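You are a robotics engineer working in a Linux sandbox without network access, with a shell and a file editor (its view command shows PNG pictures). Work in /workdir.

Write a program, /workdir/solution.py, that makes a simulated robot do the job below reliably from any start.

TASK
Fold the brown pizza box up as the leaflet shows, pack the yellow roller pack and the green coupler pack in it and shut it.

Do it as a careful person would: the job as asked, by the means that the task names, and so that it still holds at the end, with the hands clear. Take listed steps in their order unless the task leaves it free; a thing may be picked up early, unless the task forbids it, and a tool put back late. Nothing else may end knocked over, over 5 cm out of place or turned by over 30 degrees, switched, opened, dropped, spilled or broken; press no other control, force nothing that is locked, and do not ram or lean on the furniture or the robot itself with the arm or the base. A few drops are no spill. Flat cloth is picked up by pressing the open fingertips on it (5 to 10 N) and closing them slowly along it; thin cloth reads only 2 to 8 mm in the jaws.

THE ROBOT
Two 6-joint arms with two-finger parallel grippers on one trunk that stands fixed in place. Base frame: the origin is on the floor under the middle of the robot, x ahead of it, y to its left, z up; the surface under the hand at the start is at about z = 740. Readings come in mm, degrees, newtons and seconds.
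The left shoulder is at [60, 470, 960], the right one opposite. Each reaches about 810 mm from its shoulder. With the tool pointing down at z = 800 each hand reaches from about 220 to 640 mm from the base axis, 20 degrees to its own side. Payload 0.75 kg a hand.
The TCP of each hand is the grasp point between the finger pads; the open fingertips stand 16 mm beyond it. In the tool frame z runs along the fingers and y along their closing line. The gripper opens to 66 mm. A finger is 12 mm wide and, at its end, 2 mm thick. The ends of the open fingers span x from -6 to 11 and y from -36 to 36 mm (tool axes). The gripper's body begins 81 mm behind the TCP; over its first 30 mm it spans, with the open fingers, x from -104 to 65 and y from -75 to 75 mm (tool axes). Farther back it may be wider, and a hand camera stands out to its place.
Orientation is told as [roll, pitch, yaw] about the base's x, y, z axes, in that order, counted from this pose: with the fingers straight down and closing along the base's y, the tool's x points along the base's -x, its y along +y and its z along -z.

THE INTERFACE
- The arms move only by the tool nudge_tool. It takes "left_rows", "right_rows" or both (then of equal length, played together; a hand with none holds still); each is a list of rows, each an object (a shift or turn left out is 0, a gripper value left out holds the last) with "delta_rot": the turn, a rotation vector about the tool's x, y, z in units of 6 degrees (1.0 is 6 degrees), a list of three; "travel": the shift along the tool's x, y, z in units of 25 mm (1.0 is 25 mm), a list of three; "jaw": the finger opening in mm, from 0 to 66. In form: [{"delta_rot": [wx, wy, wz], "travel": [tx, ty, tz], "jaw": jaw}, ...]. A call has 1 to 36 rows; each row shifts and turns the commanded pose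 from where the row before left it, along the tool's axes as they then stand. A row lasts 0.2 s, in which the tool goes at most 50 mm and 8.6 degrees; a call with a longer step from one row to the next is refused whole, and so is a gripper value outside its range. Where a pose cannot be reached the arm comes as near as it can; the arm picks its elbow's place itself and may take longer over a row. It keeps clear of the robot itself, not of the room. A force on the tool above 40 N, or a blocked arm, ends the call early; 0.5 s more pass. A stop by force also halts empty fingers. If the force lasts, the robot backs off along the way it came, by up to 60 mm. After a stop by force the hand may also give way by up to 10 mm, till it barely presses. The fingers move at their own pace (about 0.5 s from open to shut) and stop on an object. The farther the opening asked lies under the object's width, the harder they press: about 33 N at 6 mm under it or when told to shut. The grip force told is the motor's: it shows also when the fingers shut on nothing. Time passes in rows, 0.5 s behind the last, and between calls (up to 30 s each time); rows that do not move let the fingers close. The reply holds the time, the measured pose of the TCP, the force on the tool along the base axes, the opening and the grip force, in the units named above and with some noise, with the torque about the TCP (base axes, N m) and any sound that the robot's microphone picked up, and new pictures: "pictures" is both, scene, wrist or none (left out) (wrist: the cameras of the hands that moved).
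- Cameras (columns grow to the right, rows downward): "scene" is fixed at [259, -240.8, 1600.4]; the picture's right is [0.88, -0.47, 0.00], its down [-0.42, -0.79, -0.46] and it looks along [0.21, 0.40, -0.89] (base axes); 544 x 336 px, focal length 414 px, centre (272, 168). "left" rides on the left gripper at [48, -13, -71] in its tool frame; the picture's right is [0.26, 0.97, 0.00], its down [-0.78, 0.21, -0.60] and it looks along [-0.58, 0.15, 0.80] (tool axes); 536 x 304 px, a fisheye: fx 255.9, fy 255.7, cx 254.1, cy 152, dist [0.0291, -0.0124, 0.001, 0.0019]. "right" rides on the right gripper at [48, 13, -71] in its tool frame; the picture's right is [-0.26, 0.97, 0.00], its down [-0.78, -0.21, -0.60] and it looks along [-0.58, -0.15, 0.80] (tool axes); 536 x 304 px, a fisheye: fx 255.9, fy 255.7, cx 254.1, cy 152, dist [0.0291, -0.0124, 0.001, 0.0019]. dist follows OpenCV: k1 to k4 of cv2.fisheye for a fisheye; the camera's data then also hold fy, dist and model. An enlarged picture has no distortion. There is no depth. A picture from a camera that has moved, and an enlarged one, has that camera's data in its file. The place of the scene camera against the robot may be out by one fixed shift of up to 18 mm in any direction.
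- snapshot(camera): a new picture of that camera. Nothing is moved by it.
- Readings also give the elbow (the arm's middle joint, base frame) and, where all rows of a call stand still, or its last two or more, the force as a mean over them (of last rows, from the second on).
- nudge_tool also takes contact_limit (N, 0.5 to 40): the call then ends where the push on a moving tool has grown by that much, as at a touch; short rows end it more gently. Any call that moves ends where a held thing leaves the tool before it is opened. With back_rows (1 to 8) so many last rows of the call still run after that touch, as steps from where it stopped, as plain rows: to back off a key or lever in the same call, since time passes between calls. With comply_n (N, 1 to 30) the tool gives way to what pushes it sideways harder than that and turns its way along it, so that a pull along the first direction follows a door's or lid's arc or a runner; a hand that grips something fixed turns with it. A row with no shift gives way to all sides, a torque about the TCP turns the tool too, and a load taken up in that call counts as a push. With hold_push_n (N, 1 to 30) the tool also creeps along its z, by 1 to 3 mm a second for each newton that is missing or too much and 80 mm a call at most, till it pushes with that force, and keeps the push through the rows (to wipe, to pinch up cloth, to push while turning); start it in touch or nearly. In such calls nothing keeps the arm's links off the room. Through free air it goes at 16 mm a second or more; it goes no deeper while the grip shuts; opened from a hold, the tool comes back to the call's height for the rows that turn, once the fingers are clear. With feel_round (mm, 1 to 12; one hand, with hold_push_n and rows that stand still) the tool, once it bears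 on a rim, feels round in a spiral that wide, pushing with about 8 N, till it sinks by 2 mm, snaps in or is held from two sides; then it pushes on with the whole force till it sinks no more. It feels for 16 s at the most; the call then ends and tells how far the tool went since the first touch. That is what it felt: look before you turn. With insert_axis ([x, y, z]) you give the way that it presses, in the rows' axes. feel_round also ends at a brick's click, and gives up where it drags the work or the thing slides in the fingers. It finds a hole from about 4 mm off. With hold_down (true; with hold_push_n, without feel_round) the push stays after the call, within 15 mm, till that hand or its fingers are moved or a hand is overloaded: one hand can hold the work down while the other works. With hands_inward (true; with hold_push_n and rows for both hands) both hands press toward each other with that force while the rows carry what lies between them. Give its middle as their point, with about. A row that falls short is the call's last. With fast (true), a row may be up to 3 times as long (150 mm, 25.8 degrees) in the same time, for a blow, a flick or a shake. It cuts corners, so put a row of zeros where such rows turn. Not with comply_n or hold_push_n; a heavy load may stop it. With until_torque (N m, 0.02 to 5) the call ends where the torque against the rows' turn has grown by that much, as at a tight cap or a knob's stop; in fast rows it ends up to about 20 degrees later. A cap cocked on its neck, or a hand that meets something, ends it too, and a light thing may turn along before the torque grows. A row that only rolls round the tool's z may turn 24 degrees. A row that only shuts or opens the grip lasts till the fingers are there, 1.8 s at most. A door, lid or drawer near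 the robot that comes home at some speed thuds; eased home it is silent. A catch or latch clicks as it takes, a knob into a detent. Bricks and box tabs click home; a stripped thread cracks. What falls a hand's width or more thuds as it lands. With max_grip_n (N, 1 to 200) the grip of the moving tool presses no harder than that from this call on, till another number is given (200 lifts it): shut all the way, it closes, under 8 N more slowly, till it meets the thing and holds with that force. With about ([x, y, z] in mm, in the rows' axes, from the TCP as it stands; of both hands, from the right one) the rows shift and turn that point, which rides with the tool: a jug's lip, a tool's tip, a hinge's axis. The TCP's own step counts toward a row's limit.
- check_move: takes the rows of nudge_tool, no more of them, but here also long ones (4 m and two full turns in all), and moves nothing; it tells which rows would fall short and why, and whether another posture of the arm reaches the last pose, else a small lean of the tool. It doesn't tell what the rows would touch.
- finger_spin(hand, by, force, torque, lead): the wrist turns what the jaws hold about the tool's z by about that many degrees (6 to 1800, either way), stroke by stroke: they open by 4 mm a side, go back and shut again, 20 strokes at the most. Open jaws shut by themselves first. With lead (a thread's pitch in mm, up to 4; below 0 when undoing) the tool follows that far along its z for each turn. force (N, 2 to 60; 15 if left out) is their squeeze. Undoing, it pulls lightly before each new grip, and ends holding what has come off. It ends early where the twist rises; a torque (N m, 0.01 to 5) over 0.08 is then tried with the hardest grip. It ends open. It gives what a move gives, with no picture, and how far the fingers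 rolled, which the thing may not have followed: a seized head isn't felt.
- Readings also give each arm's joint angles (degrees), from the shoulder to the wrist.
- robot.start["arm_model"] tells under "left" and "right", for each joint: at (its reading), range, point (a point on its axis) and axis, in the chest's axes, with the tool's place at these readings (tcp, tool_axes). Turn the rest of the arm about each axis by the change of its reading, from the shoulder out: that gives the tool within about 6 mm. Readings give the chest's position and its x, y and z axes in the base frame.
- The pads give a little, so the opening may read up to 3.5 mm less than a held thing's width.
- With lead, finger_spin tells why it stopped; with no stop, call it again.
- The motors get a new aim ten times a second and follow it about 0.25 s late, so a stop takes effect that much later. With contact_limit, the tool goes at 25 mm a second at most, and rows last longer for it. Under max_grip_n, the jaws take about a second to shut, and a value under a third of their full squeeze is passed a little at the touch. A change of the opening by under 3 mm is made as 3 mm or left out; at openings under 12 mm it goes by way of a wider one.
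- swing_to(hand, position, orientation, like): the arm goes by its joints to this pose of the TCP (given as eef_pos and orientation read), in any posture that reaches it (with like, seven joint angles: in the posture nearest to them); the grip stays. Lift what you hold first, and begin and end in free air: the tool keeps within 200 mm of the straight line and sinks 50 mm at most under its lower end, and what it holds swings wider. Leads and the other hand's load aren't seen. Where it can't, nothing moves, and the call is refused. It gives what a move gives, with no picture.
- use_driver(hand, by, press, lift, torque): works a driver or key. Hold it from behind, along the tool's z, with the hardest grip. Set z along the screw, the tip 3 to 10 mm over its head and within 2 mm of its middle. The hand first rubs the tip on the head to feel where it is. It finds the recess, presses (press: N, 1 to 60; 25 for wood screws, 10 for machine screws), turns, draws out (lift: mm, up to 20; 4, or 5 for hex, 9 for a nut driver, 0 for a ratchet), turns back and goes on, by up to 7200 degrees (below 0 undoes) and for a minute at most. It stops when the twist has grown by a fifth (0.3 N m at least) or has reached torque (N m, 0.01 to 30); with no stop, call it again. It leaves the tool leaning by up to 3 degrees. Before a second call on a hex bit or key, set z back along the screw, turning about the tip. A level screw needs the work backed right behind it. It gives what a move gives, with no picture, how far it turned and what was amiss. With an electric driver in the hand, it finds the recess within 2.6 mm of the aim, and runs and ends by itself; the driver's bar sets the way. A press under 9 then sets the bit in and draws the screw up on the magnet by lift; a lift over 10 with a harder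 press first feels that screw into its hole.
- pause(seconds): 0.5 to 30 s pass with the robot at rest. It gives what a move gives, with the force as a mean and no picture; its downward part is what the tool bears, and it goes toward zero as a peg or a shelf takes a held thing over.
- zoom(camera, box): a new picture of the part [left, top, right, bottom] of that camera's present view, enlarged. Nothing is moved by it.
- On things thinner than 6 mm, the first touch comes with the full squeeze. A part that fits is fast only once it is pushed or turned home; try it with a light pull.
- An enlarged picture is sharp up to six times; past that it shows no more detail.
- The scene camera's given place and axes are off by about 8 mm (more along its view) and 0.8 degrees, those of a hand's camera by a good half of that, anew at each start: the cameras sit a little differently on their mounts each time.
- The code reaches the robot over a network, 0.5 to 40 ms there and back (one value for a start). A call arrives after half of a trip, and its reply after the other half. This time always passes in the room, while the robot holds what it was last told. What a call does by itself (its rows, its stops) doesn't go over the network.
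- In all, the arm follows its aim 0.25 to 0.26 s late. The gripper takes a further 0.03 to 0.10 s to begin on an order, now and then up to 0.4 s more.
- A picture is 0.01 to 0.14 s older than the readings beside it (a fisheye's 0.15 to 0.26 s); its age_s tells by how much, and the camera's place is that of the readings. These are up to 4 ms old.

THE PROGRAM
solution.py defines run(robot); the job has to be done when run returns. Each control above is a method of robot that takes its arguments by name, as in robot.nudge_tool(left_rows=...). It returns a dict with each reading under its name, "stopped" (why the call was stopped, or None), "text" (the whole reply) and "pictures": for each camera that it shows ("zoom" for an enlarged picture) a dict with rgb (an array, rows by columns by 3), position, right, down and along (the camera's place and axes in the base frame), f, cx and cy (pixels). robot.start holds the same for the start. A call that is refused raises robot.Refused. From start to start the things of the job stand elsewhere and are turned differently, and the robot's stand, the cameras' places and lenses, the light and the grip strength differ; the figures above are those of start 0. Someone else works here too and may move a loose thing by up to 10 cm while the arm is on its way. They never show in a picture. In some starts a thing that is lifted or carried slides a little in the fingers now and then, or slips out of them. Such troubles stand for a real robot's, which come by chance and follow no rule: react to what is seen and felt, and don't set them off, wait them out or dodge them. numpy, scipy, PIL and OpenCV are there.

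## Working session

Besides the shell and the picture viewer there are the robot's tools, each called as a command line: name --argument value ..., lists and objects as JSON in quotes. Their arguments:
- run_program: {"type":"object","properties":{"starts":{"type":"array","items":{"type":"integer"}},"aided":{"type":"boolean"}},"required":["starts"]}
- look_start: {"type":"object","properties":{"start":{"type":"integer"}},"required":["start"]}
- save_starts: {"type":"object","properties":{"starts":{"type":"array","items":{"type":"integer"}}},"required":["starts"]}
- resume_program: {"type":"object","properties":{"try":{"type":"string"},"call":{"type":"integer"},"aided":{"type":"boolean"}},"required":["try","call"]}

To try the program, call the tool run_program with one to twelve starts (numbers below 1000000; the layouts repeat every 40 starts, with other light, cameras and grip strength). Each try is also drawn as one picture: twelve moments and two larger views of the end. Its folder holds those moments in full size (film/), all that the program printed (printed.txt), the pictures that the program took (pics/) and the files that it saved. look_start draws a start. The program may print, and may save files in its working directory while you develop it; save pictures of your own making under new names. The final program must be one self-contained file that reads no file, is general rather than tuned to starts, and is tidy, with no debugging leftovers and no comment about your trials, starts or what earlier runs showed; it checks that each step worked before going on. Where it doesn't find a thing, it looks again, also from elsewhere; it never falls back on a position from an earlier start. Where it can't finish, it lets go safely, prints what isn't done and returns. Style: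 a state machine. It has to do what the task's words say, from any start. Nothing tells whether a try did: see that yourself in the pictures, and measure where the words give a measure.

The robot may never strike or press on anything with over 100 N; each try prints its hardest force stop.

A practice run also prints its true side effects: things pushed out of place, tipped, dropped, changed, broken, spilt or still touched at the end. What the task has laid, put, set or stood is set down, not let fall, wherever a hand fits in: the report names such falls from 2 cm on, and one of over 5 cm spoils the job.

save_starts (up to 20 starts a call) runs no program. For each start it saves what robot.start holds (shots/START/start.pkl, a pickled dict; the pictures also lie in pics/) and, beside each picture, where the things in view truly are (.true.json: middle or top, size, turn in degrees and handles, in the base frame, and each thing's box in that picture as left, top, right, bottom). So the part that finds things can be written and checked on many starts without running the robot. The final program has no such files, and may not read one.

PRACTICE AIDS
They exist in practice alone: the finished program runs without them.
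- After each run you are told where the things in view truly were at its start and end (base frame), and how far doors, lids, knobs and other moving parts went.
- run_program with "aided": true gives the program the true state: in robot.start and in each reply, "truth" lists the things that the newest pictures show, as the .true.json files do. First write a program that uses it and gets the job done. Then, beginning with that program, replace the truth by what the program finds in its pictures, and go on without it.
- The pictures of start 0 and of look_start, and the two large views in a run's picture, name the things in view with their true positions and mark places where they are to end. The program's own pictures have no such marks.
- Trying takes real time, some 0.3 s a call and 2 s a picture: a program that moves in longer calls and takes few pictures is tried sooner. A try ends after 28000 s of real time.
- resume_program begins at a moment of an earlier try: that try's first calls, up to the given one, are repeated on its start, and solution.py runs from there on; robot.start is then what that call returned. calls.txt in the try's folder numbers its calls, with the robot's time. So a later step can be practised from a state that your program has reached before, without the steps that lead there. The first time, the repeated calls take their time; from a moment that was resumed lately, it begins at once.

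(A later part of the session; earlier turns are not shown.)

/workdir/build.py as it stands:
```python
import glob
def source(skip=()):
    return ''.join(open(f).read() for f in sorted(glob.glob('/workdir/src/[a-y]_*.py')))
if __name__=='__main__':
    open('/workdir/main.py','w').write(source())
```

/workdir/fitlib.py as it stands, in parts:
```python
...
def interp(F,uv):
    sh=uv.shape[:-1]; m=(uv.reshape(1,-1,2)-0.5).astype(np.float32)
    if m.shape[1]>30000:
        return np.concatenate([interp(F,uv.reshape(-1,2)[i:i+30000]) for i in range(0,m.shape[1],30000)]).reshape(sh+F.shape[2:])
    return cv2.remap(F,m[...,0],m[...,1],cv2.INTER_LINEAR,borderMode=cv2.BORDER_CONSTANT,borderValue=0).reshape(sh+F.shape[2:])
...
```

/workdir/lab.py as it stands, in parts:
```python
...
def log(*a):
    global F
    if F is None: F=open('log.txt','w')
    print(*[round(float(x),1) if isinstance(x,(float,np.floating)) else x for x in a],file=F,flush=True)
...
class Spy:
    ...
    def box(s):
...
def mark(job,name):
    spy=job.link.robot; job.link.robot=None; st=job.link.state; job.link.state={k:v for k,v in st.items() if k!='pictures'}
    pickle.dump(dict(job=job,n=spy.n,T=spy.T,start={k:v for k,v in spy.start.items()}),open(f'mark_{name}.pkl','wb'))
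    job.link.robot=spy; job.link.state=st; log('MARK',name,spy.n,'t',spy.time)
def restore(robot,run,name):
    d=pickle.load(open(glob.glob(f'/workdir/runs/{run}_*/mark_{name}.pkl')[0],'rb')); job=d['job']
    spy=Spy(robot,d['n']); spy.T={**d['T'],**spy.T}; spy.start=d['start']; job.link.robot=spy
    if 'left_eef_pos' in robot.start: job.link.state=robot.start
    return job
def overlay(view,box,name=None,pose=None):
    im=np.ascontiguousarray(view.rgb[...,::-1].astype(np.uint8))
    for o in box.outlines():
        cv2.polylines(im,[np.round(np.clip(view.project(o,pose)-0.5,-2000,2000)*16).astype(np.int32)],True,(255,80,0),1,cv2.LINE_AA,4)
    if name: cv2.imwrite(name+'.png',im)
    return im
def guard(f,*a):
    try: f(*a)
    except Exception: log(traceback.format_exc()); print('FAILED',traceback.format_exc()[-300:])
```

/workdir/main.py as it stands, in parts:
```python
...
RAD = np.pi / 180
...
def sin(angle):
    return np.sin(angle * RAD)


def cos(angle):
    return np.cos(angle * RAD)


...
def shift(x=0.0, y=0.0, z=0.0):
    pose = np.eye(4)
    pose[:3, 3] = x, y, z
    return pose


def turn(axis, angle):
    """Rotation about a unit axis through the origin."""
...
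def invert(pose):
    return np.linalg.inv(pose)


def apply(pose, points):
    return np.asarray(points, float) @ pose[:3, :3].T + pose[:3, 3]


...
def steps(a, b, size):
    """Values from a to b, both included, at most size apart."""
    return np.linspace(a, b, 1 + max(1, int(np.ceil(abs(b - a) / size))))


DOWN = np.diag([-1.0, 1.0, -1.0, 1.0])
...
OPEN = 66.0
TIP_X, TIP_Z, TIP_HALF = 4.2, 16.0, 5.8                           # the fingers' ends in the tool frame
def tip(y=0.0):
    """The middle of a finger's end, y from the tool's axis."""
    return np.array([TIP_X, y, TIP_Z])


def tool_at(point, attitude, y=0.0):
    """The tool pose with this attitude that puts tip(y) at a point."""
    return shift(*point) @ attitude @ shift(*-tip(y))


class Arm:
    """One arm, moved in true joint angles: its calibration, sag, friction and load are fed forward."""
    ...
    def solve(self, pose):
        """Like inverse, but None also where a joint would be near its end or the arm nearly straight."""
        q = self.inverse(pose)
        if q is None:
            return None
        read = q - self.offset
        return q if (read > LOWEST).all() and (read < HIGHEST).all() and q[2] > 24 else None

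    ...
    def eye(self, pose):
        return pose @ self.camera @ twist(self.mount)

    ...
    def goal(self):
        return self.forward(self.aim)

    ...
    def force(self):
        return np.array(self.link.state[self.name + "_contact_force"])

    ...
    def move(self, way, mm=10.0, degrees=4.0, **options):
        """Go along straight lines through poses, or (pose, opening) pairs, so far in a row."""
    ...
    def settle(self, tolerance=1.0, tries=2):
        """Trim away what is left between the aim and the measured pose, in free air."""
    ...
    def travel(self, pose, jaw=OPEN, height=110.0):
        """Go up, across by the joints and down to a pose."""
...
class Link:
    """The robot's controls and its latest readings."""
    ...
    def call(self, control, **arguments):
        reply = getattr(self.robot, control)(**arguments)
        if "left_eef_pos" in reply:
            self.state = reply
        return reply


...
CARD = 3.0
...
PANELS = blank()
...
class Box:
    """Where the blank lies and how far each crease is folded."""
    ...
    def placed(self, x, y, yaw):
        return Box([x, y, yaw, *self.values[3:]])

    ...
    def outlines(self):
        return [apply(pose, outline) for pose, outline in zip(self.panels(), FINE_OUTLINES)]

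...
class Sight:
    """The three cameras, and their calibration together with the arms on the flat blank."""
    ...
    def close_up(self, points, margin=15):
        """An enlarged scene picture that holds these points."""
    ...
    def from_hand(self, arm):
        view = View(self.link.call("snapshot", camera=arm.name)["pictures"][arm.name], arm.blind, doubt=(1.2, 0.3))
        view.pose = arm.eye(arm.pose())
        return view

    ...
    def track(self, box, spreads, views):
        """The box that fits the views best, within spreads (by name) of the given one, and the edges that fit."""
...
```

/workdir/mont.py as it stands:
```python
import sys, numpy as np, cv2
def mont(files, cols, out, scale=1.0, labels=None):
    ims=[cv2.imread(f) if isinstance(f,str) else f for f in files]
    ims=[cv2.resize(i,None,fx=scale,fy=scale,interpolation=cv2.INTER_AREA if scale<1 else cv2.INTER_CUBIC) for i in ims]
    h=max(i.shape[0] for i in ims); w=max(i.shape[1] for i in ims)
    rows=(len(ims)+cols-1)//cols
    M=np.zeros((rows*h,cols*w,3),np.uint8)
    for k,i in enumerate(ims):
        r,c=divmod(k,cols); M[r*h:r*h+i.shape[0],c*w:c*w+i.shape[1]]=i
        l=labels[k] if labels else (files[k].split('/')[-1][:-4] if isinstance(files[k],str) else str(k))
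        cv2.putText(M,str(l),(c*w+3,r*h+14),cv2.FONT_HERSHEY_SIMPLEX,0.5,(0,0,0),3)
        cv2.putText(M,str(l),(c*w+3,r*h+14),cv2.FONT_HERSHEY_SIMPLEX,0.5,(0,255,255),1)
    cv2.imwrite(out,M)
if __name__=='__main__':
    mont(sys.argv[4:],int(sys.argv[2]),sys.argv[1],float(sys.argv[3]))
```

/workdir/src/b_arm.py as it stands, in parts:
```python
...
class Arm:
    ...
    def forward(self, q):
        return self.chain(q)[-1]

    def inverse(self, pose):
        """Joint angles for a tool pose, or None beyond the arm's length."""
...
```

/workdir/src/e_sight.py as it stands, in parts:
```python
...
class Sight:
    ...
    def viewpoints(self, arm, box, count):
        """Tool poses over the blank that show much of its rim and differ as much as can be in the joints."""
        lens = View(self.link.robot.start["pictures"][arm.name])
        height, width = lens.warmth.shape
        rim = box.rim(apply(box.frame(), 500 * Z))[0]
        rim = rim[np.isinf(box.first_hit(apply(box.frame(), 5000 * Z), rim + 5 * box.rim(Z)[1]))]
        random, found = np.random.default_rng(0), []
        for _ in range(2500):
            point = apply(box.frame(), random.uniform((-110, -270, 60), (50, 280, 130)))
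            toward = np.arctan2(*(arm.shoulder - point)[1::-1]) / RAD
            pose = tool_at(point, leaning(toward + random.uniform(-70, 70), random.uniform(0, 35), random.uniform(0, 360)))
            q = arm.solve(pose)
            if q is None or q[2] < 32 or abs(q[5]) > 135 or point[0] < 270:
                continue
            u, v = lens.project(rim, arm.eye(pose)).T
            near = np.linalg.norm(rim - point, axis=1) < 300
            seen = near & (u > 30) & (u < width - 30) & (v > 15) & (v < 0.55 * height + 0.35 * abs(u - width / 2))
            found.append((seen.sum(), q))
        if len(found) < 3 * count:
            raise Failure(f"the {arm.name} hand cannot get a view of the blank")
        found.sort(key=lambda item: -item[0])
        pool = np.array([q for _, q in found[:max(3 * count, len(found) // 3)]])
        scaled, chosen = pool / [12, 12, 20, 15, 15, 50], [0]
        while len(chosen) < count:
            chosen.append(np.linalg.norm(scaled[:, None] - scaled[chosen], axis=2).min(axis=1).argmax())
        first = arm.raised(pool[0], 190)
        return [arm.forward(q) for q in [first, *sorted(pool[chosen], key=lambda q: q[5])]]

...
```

```bash
cd /workdir && sed -i 's/if q is None or q\[2\] < 32 or abs(q\[5\]) > 135 or point\[0\] < 270:/if q is None or not 32 < q[2] < 145 or q[4] < 25 or abs(q[5]) > 135 or point[0] < 270:/' src/e_sight.py && python3 build.py
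```

```text
(no output)
```

run_program --starts '[6]' --aided true

```text
start 6: the program ran to its end; ended at 99 s after 51 calls; force stops 0; side effects: none; picture: runs/016_start6/film.png
truly, at the start (base frame, mm): brown pizza box middle [380.0, 126.0, 741.0], turned -5.0 degrees; yellow roller pack middle [556.0, -203.0, 757.0], turned 99.0 degrees; brown pizza box inside top [381.0, 128.0, 743.0], turned -5.0 degrees; green coupler pack middle [447.0, -221.0, 757.0], turned 99.0 degrees; brown pizza box back wall middle [390.0, 234.0, 741.0], turned to -0.0 degrees (shut 90.0, open 0.0); brown pizza box left back ear middle [272.0, 244.0, 741.0], turned to 0.0 degrees (shut 90.0, open 0.0); brown pizza box left side middle [263.0, 136.0, 741.0], turned to -0.0 degrees (shut 90.0, open 0.0); brown pizza box right back ear middle [507.0, 224.0, 741.0], turned to 0.0 degrees (shut 90.0, open 0.0); brown pizza box right side middle [498.0, 117.0, 741.0], turned to 0.0 degrees (shut 90.0, open 0.0); brown pizza box lid middle [398.0, 337.0, 741.0], turned to 0.0 degrees (shut 90.0, open 0.0); brown pizza box front wall middle [371.0, 19.0, 741.0], turned to -0.0 degrees (shut 90.0, open 0.0); brown pizza box left lid wing middle [291.0, 349.0, 741.0], turned to 0.0 degrees (shut 90.0, open 0.0); brown pizza box left front ear middle [254.0, 29.0, 741.0], turned to -0.0 degrees (shut 90.0, open 0.0); brown pizza box right lid wing middle [506.0, 331.0, 741.0], turned to 0.0 degrees (shut 90.0, open 0.0); brown pizza box wall top middle [369.0, -11.0, 741.0], turned to -0.0 degrees (shut 90.0, open 0.0); brown pizza box right front ear middle [489.0, 9.0, 741.0], turned to -0.0 degrees (shut 90.0, open 0.0)
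truly, at the end (base frame, mm): brown pizza box middle [380.0, 126.0, 741.0], turned -5.0 degrees; yellow roller pack middle [556.0, -203.0, 757.0], turned 99.0 degrees; brown pizza box inside top [381.0, 128.0, 743.0], turned -5.0 degrees; brown pizza box left lid wing middle [291.0, 349.0, 741.0], turned to 0.0 degrees (shut 90.0, open 0.0); brown pizza box lid flap middle [407.0, 435.0, 741.0], turned to 0.0 degrees (shut 90.0, open 0.0); brown pizza box lid middle [398.0, 337.0, 741.0], turned to 0.0 degrees (shut 90.0, open 0.0); brown pizza box left back ear middle [272.0, 244.0, 741.0], turned to 0.0 degrees (shut 90.0, open 0.0); brown pizza box back wall middle [390.0, 234.0, 741.0], turned to -0.0 degrees (shut 90.0, open 0.0); brown pizza box right lid wing middle [506.0, 331.0, 741.0], turned to 0.0 degrees (shut 90.0, open 0.0); teal gear motor middle [595.0, -486.0, 758.0], turned -90.0 degrees; cross coupler middle [595.0, -385.0, 753.0], turned -45.0 degrees; brown pizza box right back ear middle [507.0, 224.0, 741.0], turned to 0.0 degrees (shut 90.0, open 0.0); small plywood board middle [502.0, -212.0, 744.0], turned 99.0 degrees; brown pizza box left side middle [263.0, 136.0, 741.0], turned to -0.0 degrees (shut 90.0, open 0.0)
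truly, parts that move: brown pizza box back wall turns from 90 (shut) to 0 (open) degrees: -0 at the start, -0 to -0 on the way, -0 at the end; brown pizza box left back ear turns from 90 (shut) to 0 (open) degrees: 0 at the start, 0 to 0 on the way, 0 at the end; brown pizza box left side turns from 90 (shut) to 0 (open) degrees: -0 at the start, -0 to -0 on the way, -0 at the end; brown pizza box right back ear turns from 90 (shut) to 0 (open) degrees: 0 at the start, 0 to 0 on the way, 0 at the end; brown pizza box right side turns from 90 (shut) to 0 (open) degrees: 0 at the start, 0 to 0 on the way, 0 at the end; brown pizza box lid turns from 90 (shut) to 0 (open) degrees: 0 at the start, 0 to 0 on the way, 0 at the end; brown pizza box front wall turns from 90 (shut) to 0 (open) degrees: -0 at the start, -0 to -0 on the way, -0 at the end; brown pizza box left lid wing turns from 90 (shut) to 0 (open) degrees: 0 at the start, 0 to 0 on the way, 0 at the end
```

```bash
cd /workdir && cat runs/016_start6/log.txt; tail -3 runs/016_start6/calls.txt; python3 - <<'E'
from lab import *
from mont import mont
d=pickle.load(open('runs/016_start6/mark_survey.pkl','rb'))['job']; c=pickle.load(open('runs/016_start6/mark_cal.pkl','rb'))['job']
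ims=[]
for a in c.arms:
    for q,v in d.shots[a.name]: ims.append(overlay(v,c.box,pose=a.eye(a.forward(q+a.offset))))
    ims.append(cv2.cvtColor((a.blind*255).astype(np.uint8),cv2.COLOR_GRAY2BGR))
mont(ims,4,'view/a.png',0.65)
E
```

```text
blank [375. 165.  -4.] 0.8 true [380.1 126.3  -4.8]
survey 52.7 89.0
MARK survey 49 t 89.0
cal 9.4 [381.  123.8  -5.4] 11
left [ 0.   0.   0.3  0.6 -1.4 -0.1] [  0.1   1.  -19.9  -0.6   0.1   0.2] [1.2 1.2 2.  1.5 0.6 0.7 1.1 1.3 2.3 2.5 2.1]
right [-1.7  0.  -0.3  3.1  2.7 -2.1] [-1.4  4.9  3.1 -1.   0.4  0.2] [1.2 2.2 2.7 1.5 2.1 1.  1.4 1.1 2.2 0.9 2. ]
scene 186 [-4.  11.2 -9.5 -0.6  1.1  0.7]
MARK cal 51 t 89.0
49 89.0 s nudge_tool
50 98.4 s zoom
51 98.5 s zoom
```

View /workdir/view/a.png

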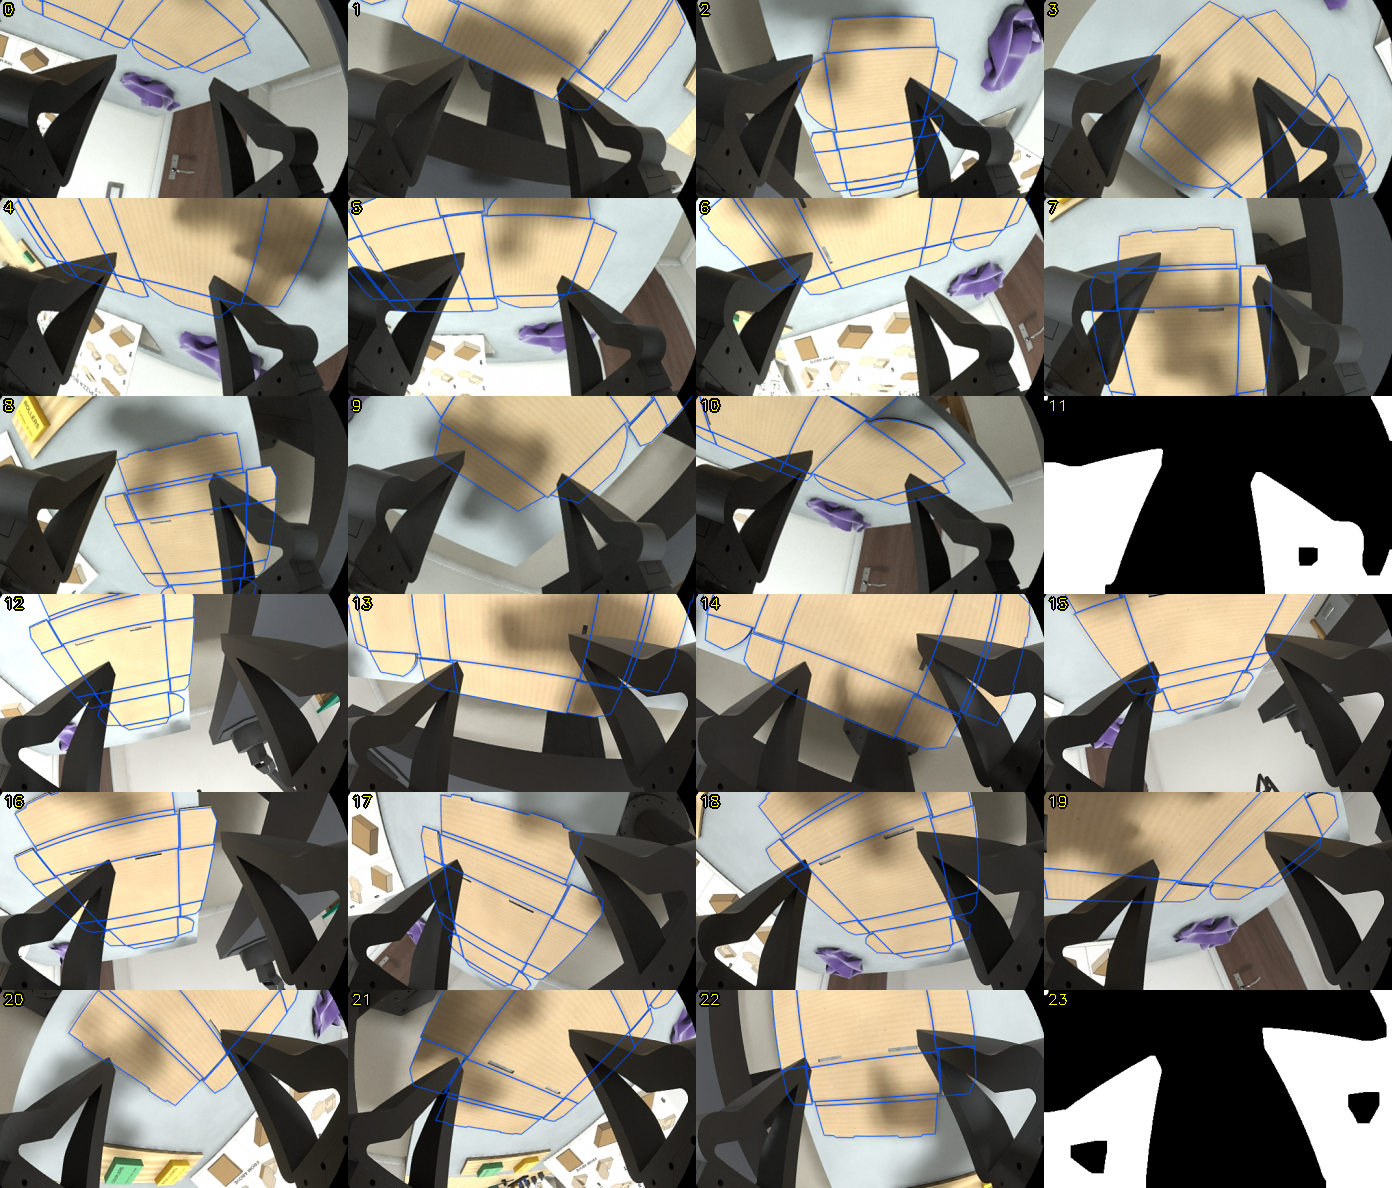

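```bash
cd /workdir && cat > src/f_moves.py <<'E'


# ---------------------------------------------------------------- hand moves, in the box frame

TAPER = 5.0         # the slope of a finger's pad against the tool's axis
ROLL = 40.0         # how far the hand rolls over a pressed fingertip
PRESS = 17.0
BODY = np.array([(x, s * y, z) for s in (-1, 1) for x, y, z in (
    (20, 75, -81), (-20, 75, -81), (65, 30, -68), (-104, 25, -81), (20, 75, -115), (-20, 75, -115), (-104, 25, -115),
    (25, 60, -45), (-22, 60, -45), (12, 45, -10), (-10, 45, -10), (4, 36, 16), (40, 40, -190), (-40, 40, -190))], float)


def standing(point, attitude, y=0.0):
    """The tool pose in which the lower corner of tip(y) is at the height of a point, and its middle over it."""
    return tool_at(np.asarray(point) + Z * TIP_HALF * abs(attitude[2, 0]), attitude, y)


class Straddle:
    """Open fingers across a crease that lies on the table.

    The inner fingertip presses the card down, inset from the crease; the outer pad takes the panel's edge
    along as the hand rolls over the inner tip and the jaws close.
    """

    def __init__(self, crease, width, along, lean, flip):
        _, self.outward, self.distance, _ = PANELS[crease]
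        self.crease, self.width, self.flip = crease, width, flip
        self.axis = np.cross(self.outward, Z)
        self.origin = self.distance * self.outward + along * abs(self.axis)
        self.attitude = turn(self.outward, lean) @ turn(Z, np.arctan2(-self.outward[0], self.outward[1]) / RAD + 90 * (1 - flip)) @ DOWN

    def pose(self, inset, gap, roll, height=0.0):
        point = self.origin - inset * self.outward + (CARD + height + 2 * sin(max(roll, 0))) * Z
        return standing(point, turn(self.axis, roll) @ self.attitude, -self.flip * gap / 2)

    def inset(self, angle):
        return min(OPEN - 5.5 - self.width * cos(angle), self.width + 3, 8 + angle / 2 + max(0, angle - 30))

    def edge(self, inset, angle):
        """The panel's outer corner as seen from the inner fingertip: outward and up."""
        return np.array([inset + self.width * cos(angle) + CARD / 2 * sin(angle),
                         self.width * sin(angle) - CARD / 2 * (1 + cos(angle))])

    def gap(self, inset, angle, roll):
        """The opening at which the outer finger touches the panel."""
        out, up = self.edge(inset, angle)
        if angle - roll < 90 - TAPER:
            return out * cos(roll) + up * sin(roll) - np.tan(TAPER * RAD) * (up * cos(roll) - out * sin(roll))
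        return (inset * sin(angle) + CARD / 2 * (1 + cos(angle))) / sin(angle - roll)

    def stroke(self, start, most):
        """The inset and the (angle, roll) pairs of a stroke from an angle, as far as the hand can take the panel."""
        inset, level = self.inset(start), -np.arcsin(CARD / OPEN) / RAD
        out, up = self.edge(inset, start)
        caught = up * cos(level) - out * sin(level)
        rolled = start + 15
        while rolled < 115:
            out, up = self.edge(inset, rolled)
            if up * cos(ROLL) - out * sin(ROLL) > caught:
                break
            rolled += 1
        end = rolled
        while rolled - ROLL > 45 and end < most:
            out, up = self.edge(inset, end + 1)
            if out + (up - CARD) * np.tan((ROLL + TAPER) * RAD) < 3:
                break
            end += 1
        angles = steps(start, min(end, most), 4.0)
        return inset, [(angle, np.interp(angle, (start, rolled), (level, ROLL))) for angle in angles]

    def key_poses(self):
        return [self.pose(8, OPEN, -3), self.pose(8, OPEN, -3, 70), self.pose(8, 60, ROLL), self.pose(30, 20, ROLL),
                self.pose(self.width + 3, 20, ROLL), self.pose(self.width + 3, OPEN, ROLL)]


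class Prop:
    """Both open fingertips pressed on flat card, to hold it or to slide it."""

    def __init__(self, x, y, heading, lean):
        self.point = np.array([x, y, CARD])
        self.attitude = turn(Z, heading) @ turn(Y, lean) @ DOWN

    def pose(self, height=0.0):
        return standing(self.point + height * Z, self.attitude)

    def key_poses(self):
        return [self.pose(), self.pose(70)]


def strain(arm, poses):
    """How awkward a series of tool poses is for an arm; infinite where it cannot take one of them."""
    worst, before = 0.0, None
    for pose in poses:
        q, body = arm.solve(pose), apply(pose, BODY)
        if q is None or q[4] < 20 or ((body[:, 0] < 190) & (body[:, 2] < 870)).any():
            return np.inf
        if before is not None and abs(q - before).max() > 120:
            return np.inf
        worst = max(worst, max(0, 45 - q[2]) + max(0, 35 - q[4]) + max(0, abs(q[5]) - 140) + 2 * max(0, q[2] - 145))
        before = q
    return worst
E
cat > src/g_job.py <<'E'


# ---------------------------------------------------------------- the job

def note(*words):
    pass


def set_angle(most):
    """The angle that a crease keeps after it was held at another for a while."""
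    return max(0.0, 0.63 * most - 4.5)


class Job:
    def __init__(self, robot):
        self.link = Link(robot)
        self.left, self.right = self.arms = [Arm(self.link, name) for name in ("left", "right")]
        self.sight = Sight(self.link, self.arms)
        self.box = None

    def best(self, arm, moves, box=None):
        """The least awkward of some moves, each given with a cost of its own, or None."""
        frame = (box or self.box).frame()
        rated = [(cost + strain(arm, [frame @ pose for pose in move.key_poses()]), k) for k, (cost, move) in enumerate(moves)]
        cost, k = min(rated)
        return moves[k][1] if np.isfinite(cost) else None

    def look(self, spreads, hands=(), around=None):
        """Bring the model of the box up to date."""
        points = np.vstack(self.box.outlines())
        views = [self.sight.close_up(points, 8)] + [self.sight.from_hand(arm) for arm in hands]
        self.box, fitting = self.sight.track(self.box, {"x": 3.0, "y": 3.0, "yaw": 2.0, **spreads}, views)
        note("look", self, views, fitting)

    def press(self, arm, prop, push=PRESS):
        frame = self.box.frame()
        arm.travel(frame @ prop.pose(12))
        arm.settle()
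        arm.move(frame @ prop.pose(1), mm=4)
        arm.move(frame @ prop.pose(1), push=push, rest=1)

    def lift_off(self, arm, height=20.0):
        arm.move(arm.goal())
        arm.move(shift(z=height) @ arm.goal(), mm=7)

    def slide(self, arm, prop, target):
        self.press(arm, prop, 12)
        way = [Box(self.box.values + share * (target.values - self.box.values)).frame() @ prop.pose(1) for share in steps(0, 1, 0.25)[1:]]
        arm.move(way, mm=8, degrees=2.5, push=12, rest=1)
        self.lift_off(arm, 50)
        self.box = target

    def stroke(self, arm, straddle, most, dwell=3.0, pace=1):
        """One stroke of a straddle; returns the angle that it aimed at and whether the panel was still held there."""
        frame, crease = self.box.frame(), straddle.crease
        inset, path = straddle.stroke(self.box[crease], most)
        level, inner = path[0][1], -straddle.flip / 2
        arm.move([(frame @ straddle.pose(inset, OPEN, level, 8), OPEN)], mm=12)
        arm.settle(0.8)
        arm.move(frame @ straddle.pose(inset, OPEN, level, 0.5), mm=4)
        arm.move(frame @ straddle.pose(inset, OPEN, level, 0.5), push=PRESS, at=inner * OPEN / 2, rest=1)
        note("pressed", self, arm, straddle)
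        way, (end, roll) = [], path[-1]
        for angle, tilt in path:
            gap = straddle.gap(inset, angle, tilt)
            squeeze = np.clip((end - angle) / 5 if end - roll > 50 else 7, 0, 7)
            way.append((frame @ straddle.pose(inset, gap, tilt, 0.5), gap - squeeze))
        arm.move(way[:1], mm=2, push=PRESS, at=inner * OPEN / 2, rest=4, max_grip_n=9)
        note("shut", self, arm, straddle, straddle.gap(inset, *path[0]))
        arm.move(way[1:], mm=4 * pace, degrees=4 * pace, push=PRESS, at=inner * gap, max_grip_n=9 if end - roll <= 50 else 16)
        note("rolled", self, arm, straddle, gap, end)
        self.link.call("pause", seconds=dwell)
        note("dwelt", self, arm, straddle, gap, end)
        held = arm.gap() > gap - 4
        arm.move([(frame @ straddle.pose(inset, OPEN, 0.6 * roll, 0.5), OPEN), frame @ straddle.pose(inset, OPEN, level, 0.5)],
                 mm=7, degrees=7, push=PRESS, at=inner * OPEN / 2)
        arm.move(frame @ straddle.pose(inset, OPEN, level, 12), mm=6)
        self.box[crease] = max(self.box[crease], set_angle(end if held else min(end, self.box[crease] + 12)))
        return end, held
E
cat >> lab.py <<'E'
CNT=[0]
def note(tag,job,*a):
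    spy=job.link.robot
    if tag=='look':
        views,fit=a; CNT[0]+=1
        for k,v in enumerate(views): overlay(v,job.box,f'ov{spy.n:03d}_{k}')
        est=' '.join(f"{k}={job.box[k]:.0f}±{d:.1f}" for k,d in job.sight.doubts.items() if k in M.CREASES)
        if 'box' in spy.T: tb=spy.box(); log(spy.n,'look',job.box.values[:3],'err',job.box.values[:3]-tb.values[:3],'fit',fit,est,'|',spy.angles())
        else: log(spy.n,'look',job.box.values[:3],'fit',fit,est)
        return
    if a and isinstance(a[0],M.Arm):
        arm=a[0]; P=M.invert(job.box.frame())@arm.pose(); g=arm.gap(); rest=[x for x in a[1:] if not hasattr(x,'key_poses')]
        if PEEK[0]: job.sight.close_up(M.apply(arm.pose(),[[0,0,0]]),45)
        log(spy.n,tag,M.apply(P,M.tip(-g/2)),M.apply(P,M.tip(g/2)),'gap',g,'F',job.box.frame()[:3,:3].T@arm.force(),*rest,'|',spy.angles() if PEEK[0] else '')
    else: log(spy.n,tag,*a)
PEEK=[False]
M.note=note
def rejob(j):
    job=M.Job.__new__(M.Job); job.__dict__.update(j.__dict__); job.left,job.right=job.arms; return job
E
cat > solution.py <<'E'
import sys; sys.path.insert(0,'/workdir')
from lab import *
def run(robot): guard(body,robot)
def body(robot):
    job=rejob(restore(robot,'016','cal')); L,R=job.arms
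    prop=job.best(L,[(abs(l),M.Prop(0,20,h,l)) for h in range(0,360,30) for l in (-30,-15,0,15,30)])
    job.slide(L,prop,job.box.placed(400,110,0)); job.look({'x':8,'y':8,'yaw':4},[L]); mark(job,'slid')
    PEEK[0]=True
    s=job.best(L,[(abs(l),M.Straddle('far wall',M.WALL,0,l,f)) for l in range(-30,31,10) for f in (1,-1)]); log(s.attitude,s.flip)
    L.travel(job.box.frame()@s.pose(7,66,-2.6,20))
    for k in range(6):
        log('stroke',job.stroke(L,s,135)); job.look({'far wall':8},[L]); mark(job,f's{k}')
        if job.box['far wall']>75: break
E
python3 build.py; python3 - <<'E'
import main as M
for W in (53.4,45.4):
    s=M.Straddle('far wall',W,0,0,1)
    for a in (0,5,15,25,32,40,50,75,95):
        i,p=s.stroke(a,170); print(W,a,round(i,1),[round(float(x)) for x in p[-1]],round(s.gap(i,*p[0]),1),round(s.gap(i,*p[-1]),1),len(p))
for c in ('far wall','near wall','flap','inner'):
  for f in (1,-1):
    s=M.Straddle(c,50,10,10,f); P=s.pose(8,60,30); print(c,f,M.apply(P,[M.tip(-f*30),M.tip(f*30)]).round(1).tolist())
E
```

```text
53.4 0 7.1 [48, 40] 60.6 57.5 13
53.4 5 7.3 [53, 40] 60.1 56.6 13
53.4 15 8.9 [65, 40] 59.1 53.6 14
53.4 25 12.1 [78, 40] 58.2 49.3 15
53.4 32 15.2 [142, 40] 57.6 9.9 29
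53.4 40 19.6 [145, 40] 56.9 11.9 28
53.4 50 26.2 [150, 40] 56.2 14.1 26
53.4 75 46.7 [167, 40] 55.0 13.2 24
53.4 95 56.4 [170, 40] 58.1 12.8 20
45.4 0 8.0 [50, 40] 53.5 50.1 14
45.4 5 10.5 [57, 40] 55.5 50.6 14
45.4 15 15.5 [72, 40] 58.3 49.2 16
45.4 25 19.4 [147, 40] 58.7 11.3 32
45.4 32 22.0 [149, 40] 58.2 12.2 31
45.4 40 25.7 [153, 40] 57.6 12.9 30
45.4 50 31.3 [158, 40] 57.0 13.4 28
45.4 75 48.4 [170, 40] 55.7 11.0 25
45.4 95 48.4 [170, 40] 50.0 11.0 20
far wall 1 [[83.5, 10.0, 4.9], [135.5, 10.0, 34.9]]
far wall -1 [[83.5, 10.0, 4.9], [135.5, 10.0, 34.9]]
near wall 1 [[-83.5, 10.0, 4.9], [-135.5, 10.0, 34.9]]
near wall -1 [[-83.5, 10.0, 4.9], [-135.5, 10.0, 34.9]]
flap 1 [[10.0, 280.0, 4.9], [10.0, 332.0, 34.9]]
flap -1 [[10.0, 280.0, 4.9], [10.0, 332.0, 34.9]]
inner 1 [[10.0, -133.3, 4.9], [10.0, -185.3, 34.9]]
inner -1 [[10.0, -133.3, 4.9], [10.0, -185.3, 34.9]]
```

resume_program --try "016_start6" --call 51 --aided true

```text
start 6: the program ran to its end; ended at 109 s after 8 calls; force stops 0; side effects: none; picture: runs/017_start6/film.png
truly, at the start (base frame, mm): brown pizza box middle [380.0, 126.0, 741.0], turned -5.0 degrees; yellow roller pack middle [556.0, -203.0, 757.0], turned 99.0 degrees; brown pizza box inside top [381.0, 128.0, 743.0], turned -5.0 degrees; green coupler pack middle [447.0, -221.0, 757.0], turned 99.0 degrees; brown pizza box back wall middle [390.0, 234.0, 741.0], turned to -0.0 degrees (shut 90.0, open 0.0); brown pizza box left back ear middle [272.0, 244.0, 741.0], turned to 0.0 degrees (shut 90.0, open 0.0); brown pizza box left side middle [263.0, 136.0, 741.0], turned to -0.0 degrees (shut 90.0, open 0.0); brown pizza box right back ear middle [507.0, 224.0, 741.0], turned to 0.0 degrees (shut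 90.0, open 0.0); brown pizza box right side middle [498.0, 117.0, 741.0], turned to 0.0 degrees (shut 90.0, open 0.0); brown pizza box lid middle [398.0, 337.0, 741.0], turned to 0.0 degrees (shut 90.0, open 0.0); brown pizza box front wall middle [371.0, 19.0, 741.0], turned to -0.0 degrees (shut 90.0, open 0.0); brown pizza box left lid wing middle [291.0, 349.0, 741.0], turned to 0.0 degrees (shut 90.0, open 0.0); brown pizza box left front ear middle [254.0, 29.0, 741.0], turned to -0.0 degrees (shut 90.0, open 0.0); brown pizza box right lid wing middle [506.0, 331.0, 741.0], turned to 0.0 degrees (shut 90.0, open 0.0); brown pizza box wall top middle [369.0, -11.0, 741.0], turned to -0.0 degrees (shut 90.0, open 0.0); brown pizza box right front ear middle [489.0, 9.0, 741.0], turned to -0.0 degrees (shut 90.0, open 0.0)
truly, at the end (base frame, mm): brown pizza box middle [397.0, 112.0, 742.0], turned -2.0 degrees; yellow roller pack middle [556.0, -203.0, 757.0], turned 99.0 degrees; brown pizza box inside top [397.0, 114.0, 743.0], turned -2.0 degrees; brown pizza box back wall middle [402.0, 220.0, 741.0], turned to -0.0 degrees (shut 90.0, open 0.0); brown pizza box right side middle [515.0, 107.0, 742.0], turned to 0.0 degrees (shut 90.0, open 0.0); brown pizza box left side middle [279.0, 117.0, 742.0], turned to 0.0 degrees (shut 90.0, open 0.0); brown pizza box front wall middle [393.0, 4.0, 742.0], turned to 0.0 degrees (shut 90.0, open 0.0); brown pizza box right back ear middle [520.0, 215.0, 742.0], turned to 0.0 degrees (shut 90.0, open 0.0); brown pizza box left back ear middle [284.0, 225.0, 742.0], turned to 0.1 degrees (shut 90.0, open 0.0); brown pizza box wall top middle [391.0, -26.0, 742.0], turned to 0.0 degrees (shut 90.0, open 0.0);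 brown pizza box right front ear middle [511.0, 0.0, 742.0], turned to 0.0 degrees (shut 90.0, open 0.0); brown pizza box left front ear middle [275.0, 10.0, 742.0], turned to 0.0 degrees (shut 90.0, open 0.0); brown pizza box inner wall middle [390.0, -55.0, 742.0], turned to 0.0 degrees (shut 90.0, open 0.0); brown pizza box lid middle [406.0, 323.0, 741.0], turned to 0.0 degrees (shut 90.0, open 0.0); brown pizza box right lid wing middle [514.0, 322.0, 742.0], turned to 0.0 degrees (shut 90.0, open 0.0); brown pizza box left lid wing middle [299.0, 331.0, 742.0], turned to 0.0 degrees (shut 90.0, open 0.0)
truly, parts that move: brown pizza box back wall turns from 90 (shut) to 0 (open) degrees: -0 at the start, -0 to -0 on the way, -0 at the end; brown pizza box left back ear turns from 90 (shut) to 0 (open) degrees: 0 at the start, 0 to 0.1 on the way, 0.1 at the end; brown pizza box left side turns from 90 (shut) to 0 (open) degrees: -0 at the start, -0 to -0 on the way, 0 at the end; brown pizza box right back ear turns from 90 (shut) to 0 (open) degrees: 0 at the start, 0 to 0 on the way, 0 at the end; brown pizza box right side turns from 90 (shut) to 0 (open) degrees: 0 at the start, 0 to 0 on the way, 0 at the end; brown pizza box lid turns from 90 (shut) to 0 (open) degrees: 0 at the start, 0 to 0 on the way, 0 at the end; brown pizza box front wall turns from 90 (shut) to 0 (open) degrees: -0 at the start, -0 to -0 on the way, 0 at the end; brown pizza box left lid wing turns from 90 (shut) to 0 (open) degrees: 0 at the start, 0 to 0 on the way, 0 at the end
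FAILED ,[(abs(l),M.Straddle('far wall',M.WALL,0,l,f)) for l in range(-30,31,10) for f in (1,-1)]); log(s.attitude,s.flip)
                                                                                                                ^^^^^^^^^^
AttributeError: 'NoneType' object has no attribute 'attitude'
```

```bash
cd /workdir && cat $(ls -d runs/* | tail -1)/log.txt
```

```text
59 look [397.7 109.6  -3.1] err [ 0.3 -2.6 -0.6] fit 225  | 
MARK slid 59 t 108.9
Traceback (most recent call last):
  File "/workdir/lab.py", line 58, in guard
    try: f(*a)
         ~^^^^
  File "solution.py", line 9, in body
    s=job.best(L,[(abs(l),M.Straddle('far wall',M.WALL,0,l,f)) for l in range(-30,31,10) for f in (1,-1)]); log(s.attitude,s.flip)
                                                                                                                ^^^^^^^^^^
AttributeError: 'NoneType' object has no attribute 'attitude'
```

```bash
cd /workdir && python3 - <<'E'
from lab import *
job=pickle.load(open('runs/017_start6/mark_slid.pkl','rb'))['job']; L=job.left
for al in (0,40):
 for l in (-20,0,20):
  for f in (1,-1):
    s=M.Straddle('far wall',M.WALL,al,l,f); P=[job.box.frame()@p for p in s.key_poses()]
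    print(al,l,f,M.strain(L,P),[None if L.inverse(P[k]) is None else L.inverse(P[k]).round().astype(int).tolist() for k in (0,2,4)])
E
```

```text
0 -20 1 inf [[32, 57, 59, 22, 59, -71], [42, 40, 101, -120, 8, 59], [48, 37, 112, -136, 16, 81]]
0 -20 -1 inf [[32, 56, 60, 22, 58, 108], [41, 40, 101, -128, 8, -113], [47, 37, 113, -141, 16, -95]]
0 0 1 inf [[39, 68, 33, 2, 81, -55], [50, 45, 88, -60, 33, 5], [56, 41, 99, -70, 33, 22]]
0 0 -1 inf [[38, 66, 37, 2, 79, 125], [49, 44, 90, -62, 32, -174], [55, 40, 101, -71, 32, -157]]
0 20 1 inf [None, [55, 56, 66, -51, 62, -4], [60, 51, 79, -53, 60, 7]]
0 20 -1 inf [None, [54, 54, 69, -52, 61, 177], [60, 50, 82, -54, 59, -172]]
40 -20 1 inf [[29, 53, 67, 23, 57, -76], [38, 37, 107, -154, 9, 90], [44, 34, 119, -154, 18, 95]]
40 -20 -1 inf [[28, 52, 68, 24, 56, 103], [37, 37, 108, -160, 9, -84], [43, 34, 120, -157, 18, -82]]
40 0 1 6.529205612851374 [[35, 60, 49, 2, 73, -58], [46, 41, 96, -68, 28, 11], [53, 38, 108, -79, 30, 29]]
40 0 -1 inf [[35, 59, 52, 2, 72, 121], [46, 40, 98, -69, 28, -168], [52, 37, 109, -81, 29, -149]]
40 20 1 inf [None, [52, 51, 78, -55, 56, 0], [58, 46, 90, -57, 55, 11]]
40 20 -1 inf [None, [51, 49, 80, -56, 55, -179], [57, 45, 92, -58, 54, -168]]
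```

```bash
cd /workdir && cat > solution.py <<'E'
import sys; sys.path.insert(0,'/workdir')
from lab import *
def run(robot): guard(body,robot)
def body(robot):
    job=rejob(restore(robot,'017','slid')); L,R=job.arms
    PEEK[0]=True
    s=job.best(L,[(abs(l)+abs(a)/10,M.Straddle('far wall',M.WALL,a,l,f)) for l in range(-24,25,8) for f in (1,-1) for a in (-25,0,25,50)]); log(s.attitude[2,0],s.origin,s.flip)
    L.travel(job.box.frame()@s.pose(7,66,-2.6,20))
    for k in range(6):
        log('stroke',*job.stroke(L,s,135)); job.look({'far wall':8},[L]); mark(job,f's{k}')
        if job.box['far wall']>75: break
E
```

```text
(no output)
```

resume_program --try "017_start6" --call 59 --aided true

```text
start 6: the program ran to its end; ended at 207 s after 96 calls; force stops 0; side effects: none; picture: runs/018_start6/film.png
truly, at the start (base frame, mm): brown pizza box middle [380.0, 126.0, 741.0], turned -5.0 degrees; yellow roller pack middle [556.0, -203.0, 757.0], turned 99.0 degrees; brown pizza box inside top [381.0, 128.0, 743.0], turned -5.0 degrees; green coupler pack middle [447.0, -221.0, 757.0], turned 99.0 degrees; brown pizza box back wall middle [390.0, 234.0, 741.0], turned to -0.0 degrees (shut 90.0, open 0.0); brown pizza box left back ear middle [272.0, 244.0, 741.0], turned to 0.0 degrees (shut 90.0, open 0.0); brown pizza box left side middle [263.0, 136.0, 741.0], turned to -0.0 degrees (shut 90.0, open 0.0); brown pizza box right back ear middle [507.0, 224.0, 741.0], turned to 0.0 degrees (shut 90.0, open 0.0); brown pizza box right side middle [498.0, 117.0, 741.0], turned to 0.0 degrees (shut 90.0, open 0.0); brown pizza box lid middle [398.0, 337.0, 741.0], turned to 0.0 degrees (shut 90.0, open 0.0); brown pizza box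 front wall middle [371.0, 19.0, 741.0], turned to -0.0 degrees (shut 90.0, open 0.0); brown pizza box left lid wing middle [291.0, 349.0, 741.0], turned to 0.0 degrees (shut 90.0, open 0.0); brown pizza box left front ear middle [254.0, 29.0, 741.0], turned to -0.0 degrees (shut 90.0, open 0.0); brown pizza box right lid wing middle [506.0, 331.0, 741.0], turned to 0.0 degrees (shut 90.0, open 0.0); brown pizza box wall top middle [369.0, -11.0, 741.0], turned to -0.0 degrees (shut 90.0, open 0.0); brown pizza box right front ear middle [489.0, 9.0, 741.0], turned to -0.0 degrees (shut 90.0, open 0.0)
truly, at the end (base frame, mm): brown pizza box middle [380.0, 118.0, 742.0], turned 1.0 degrees; yellow roller pack middle [556.0, -203.0, 757.0], turned 99.0 degrees; brown pizza box inside top [380.0, 120.0, 743.0], turned 1.0 degrees; green coupler pack middle [447.0, -221.0, 757.0], turned 99.0 degrees; brown pizza box right side middle [498.0, 121.0, 742.0], turned to 0.0 degrees (shut 90.0, open 0.0); brown pizza box right back ear middle [495.0, 228.0, 742.0], turned to 0.0 degrees (shut 90.0, open 0.0); brown pizza box right front ear middle [500.0, 13.0, 742.0], turned to 0.0 degrees (shut 90.0, open 0.0); brown pizza box back wall middle [377.0, 226.0, 742.0], turned to -0.0 degrees (shut 90.0, open 0.0); brown pizza box front wall middle [382.0, 10.0, 742.0], turned to 0.0 degrees (shut 90.0, open 0.0); brown pizza box right lid wing middle [482.0, 335.0, 742.0], turned to 0.0 degrees (shut 90.0, open 0.0); brown pizza box wall top middle [383.0, -20.0, 742.0], turned to -0.0 degrees (shut 90.0, open 0.0); brown pizza box inner wall middle [383.0, -49.0, 742.0], turned to -0.0 degrees (shut 90.0, open 0.0); brown pizza box lid middle [375.0, 329.0, 741.0],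 turned to 0.0 degrees (shut 90.0, open 0.0); brown pizza box left side middle [261.0, 116.0, 742.0], turned to 0.0 degrees (shut 90.0, open 0.0); brown pizza box left back ear middle [259.0, 223.0, 742.0], turned to 0.1 degrees (shut 90.0, open 0.0); brown pizza box left front ear middle [264.0, 8.0, 742.0], turned to 0.0 degrees (shut 90.0, open 0.0)
truly, parts that move: brown pizza box back wall turns from 90 (shut) to 0 (open) degrees: -0 at the start, -0 to -0 on the way, -0 at the end; brown pizza box left back ear turns from 90 (shut) to 0 (open) degrees: 0 at the start, 0 to 0.1 on the way, 0.1 at the end; brown pizza box left side turns from 90 (shut) to 0 (open) degrees: -0 at the start, -0 to -0 on the way, 0 at the end; brown pizza box right back ear turns from 90 (shut) to 0 (open) degrees: 0 at the start, 0 to 0 on the way, 0 at the end; brown pizza box right side turns from 90 (shut) to 0 (open) degrees: 0 at the start, 0 to 0.4 on the way, 0 at the end; brown pizza box lid turns from 90 (shut) to 0 (open) degrees: 0 at the start, 0 to 0 on the way, 0 at the end; brown pizza box front wall turns from 90 (shut) to 0 (open) degrees: -0 at the start, -0 to 0.1 on the way, 0 at the end; brown pizza box left lid wing turns from 90 (shut) to 0 (open) degrees: 0 at the start, 0 to 0 on the way, 0 at the end
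```

```bash
cd /workdir && cat $(ls -d runs/* | tail -1)/log.txt
```

```text
0.0 [91.5 25.   0. ] 1
66 pressed [87.5 24.5  3.3] [153.4  24.4   1. ] gap 65.9 F [-8.7  6.9 21.1] | 
68 shut [87.7 24.3  3.6] [145.5  24.2   1.6] gap 57.8 F [ 1.9 -1.1 10.2] 60.6 | 
70 rolled [85.4 26.7  5. ] [125.6  28.1  37.5] gap 51.8 F [ 3.5 -2.5 13.2] 57.5 48.0 | 
72 dwelt [85.4 26.8  5.1] [125.3  27.8  37.6] gap 51.5 F [ 3.5 -2.5 12.3] 57.5 48.0 | 
stroke 48.0 False
76 look [394.2 111.1  -2.3] err [ 0.6 -2.7 -0.5] fit 222 far wall=-0±0.4 | 
MARK s0 76 t 128.6
82 pressed [84.6 24.8  3. ] [150.5  24.8   0.1] gap 65.9 F [-0.   0.4 21.8] | 
84 shut [85.6 24.7  3.5] [145.5  24.6   1.1] gap 60.0 F [12.  -8.6  8.7] 60.6 | 
86 rolled [85.4 25.4  4.8] [123.1  26.5  35.7] gap 48.8 F [ 2.8 -0.5 10.6] 57.6 47.7 | 
88 dwelt [85.3 25.5  4.8] [123.2  26.6  35.9] gap 49.1 F [ 2.7 -1.2  9.5] 57.6 47.7 | 
stroke 47.7 False
92 look [391.9 111.8  -1.7] err [ 0.5 -2.8 -0.7] fit 223 far wall=-0±0.4 | 
MARK s1 92 t 144.7
98 pressed [85.2 26.4  3.5] [151.   26.4   0.7] gap 65.9 F [ 5.4 -3.8 20.2] | 
100 shut [86.1 26.9  3.2] [145.5  26.8   1.1] gap 59.5 F [ 6.8 -4.7  7.9] 60.6 | 
102 rolled [83.8 28.2  5.1] [122.   29.7  35.7] gap 49.0 F [ 5.6 -6.6  8. ] 57.6 47.8 | 
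104 dwelt [83.6 28.3  5.1] [121.8  29.6  35.7] gap 49.0 F [ 4.9 -5.2  7.6] 57.6 47.8 | 
stroke 47.8 False
108 look [388.9 112.3  -1.1] err [ 0.7 -2.9 -0.4] fit 221 far wall=-0±0.4 | 
MARK s2 108 t 160.5
114 pressed [86.2 24.   3.5] [152.   23.9   0.6] gap 65.9 F [-11.4   8.8  23. ] | 
116 shut [87.1 24.   3.5] [146.   23.8   1.2] gap 58.9 F [ 0.5  0.7 11.2] 60.6 | 
118 rolled [86.5 24.6  4.9] [123.9  26.1  35.2] gap 48.2 F [ 3.6 -4.4  9.1] 57.5 48.0 | 
120 dwelt [86.7 24.5  5. ] [123.9  25.6  35.3] gap 48.0 F [ 3.1 -3.   9.9] 57.5 48.0 | 
stroke 48.0 False
124 look [388.2 112.6  -0.6] err [ 0.4 -2.8 -0.7] fit 221 far wall=-0±0.4 | 
MARK s3 124 t 175.8
130 pressed [86.5 24.9  3.4] [152.4  24.7   1. ] gap 65.9 F [ 3.1 -1.8 19.9] | 
132 shut [86.8 25.   3.1] [145.4  24.8   1.3] gap 58.7 F [ 4.  -2.6  7.6] 60.6 | 
134 rolled [85.5 26.   4.9] [123.6  27.2  35.9] gap 49.1 F [ 2.2 -2.2 10. ] 57.6 47.8 | 
136 dwelt [85.5 26.1  5. ] [123.5  27.1  35.9] gap 49.0 F [ 2.7 -2.5 10.3] 57.6 47.8 | 
stroke 47.8 False
140 look [385.9 113.7  -0.2] err [ 0.5 -2.9 -0.5] fit 222 far wall=-0±0.4 | 
MARK s4 140 t 191.5
145 pressed [86.3 24.8  3.6] [152.2  24.8   1.2] gap 65.9 F [-1.7  1.8 21.8] | 
147 shut [87.1 24.4  3.5] [146.   24.4   1.8] gap 58.9 F [ 1.3 -0.9  8. ] 60.6 | 
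149 rolled [84.2 27.5  5.1] [123.5  28.6  37.2] gap 50.7 F [ 4.  -3.   9.2] 57.6 47.9 | 
151 dwelt [83.9 27.7  5.2] [123.2  28.8  37.1] gap 50.6 F [ 3.9 -1.4  8.7] 57.6 47.9 | 
stroke 47.9 False
155 look [380.1 115.4   0.6] err [ 0.5 -2.8 -0.5] fit 219 far wall=-0±0.4 | 
MARK s5 155 t 206.7
```

```bash
cd /workdir && cat > solution.py <<'E'
import sys; sys.path.insert(0,'/workdir')
from lab import *
def run(robot): guard(body,robot)
def body(robot):
    job=rejob(restore(robot,'017','slid')); L,R=job.arms; spy=job.link.robot
    prop=job.best(L,[(abs(l),M.Prop(0,20,h,l)) for h in range(0,360,30) for l in (-30,-15,0,15,30)])
    job.slide(L,prop,job.box.placed(390,140,0)); job.look({'x':8,'y':8,'yaw':4},[L])
    def ang():
        job.sight.close_up(M.apply(L.pose(),[[0,0,0]]),45); return spy.T['far wall']['now']
    def tips():
        P=M.invert(job.box.frame())@L.pose(); g=L.gap(); c=M.TIP_HALF*abs(P[2,0]); return np.r_[M.apply(P,M.tip(-g/2))[[0,2]],M.apply(P,M.tip(g/2))[[0,2]],g]-[0,c,0,c,0]
    first=True
    for lean in (0,-12):
      s=M.Straddle('far wall',M.WALL,25,lean,1)
      L.travel(job.box.frame()@s.pose(7,66,-2.6,12))
      for level,at,g1,g2 in [(-2.6,-33,9,9),(-2.6,-33,4,4),(-4,0,12,9),(-4,0,12,4),(-5.5,0,14,4),(-4,-33,6,6),(-4,-33,3,3),(-5.5,-33,6,6)]:
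        f=job.box.frame(); h0=-66*M.sin(level)-3
        L.move([(f@s.pose(7,66,level,8),66)]); L.settle(0.8); L.move(f@s.pose(7,66,level,0.5+h0/2),mm=4)
        L.move(f@s.pose(7,66,level,0.5+h0/2),push=17,at=at,rest=1); t0=tips()
        L.move([(f@s.pose(7,60.5,level,0.5+h0/2),48)],mm=2,push=17,at=at,rest=5,max_grip_n=g1); t1=tips()
        gap=L.gap(); out=[]
        for roll in (2,7):
            L.move([(f@s.pose(7,gap,roll,0.5),48)],degrees=2.5,push=17,at=-30,max_grip_n=g2); out+=[ang(),L.gap()]
        t2=tips(); job.link.call('pause',seconds=3); out+=[ang()]
        log(lean,level,at,g1,g2,t0,t1,t2,out)
        L.move([(f@s.pose(7,66,-2.6,0.5),66)],push=17,at=-33,rest=1); L.move(f@s.pose(7,66,-2.6,12),mm=6)
        sp=M.note; M.note=lambda *a:None; job.look({}); M.note=sp
E
```

```text
(no output)
```

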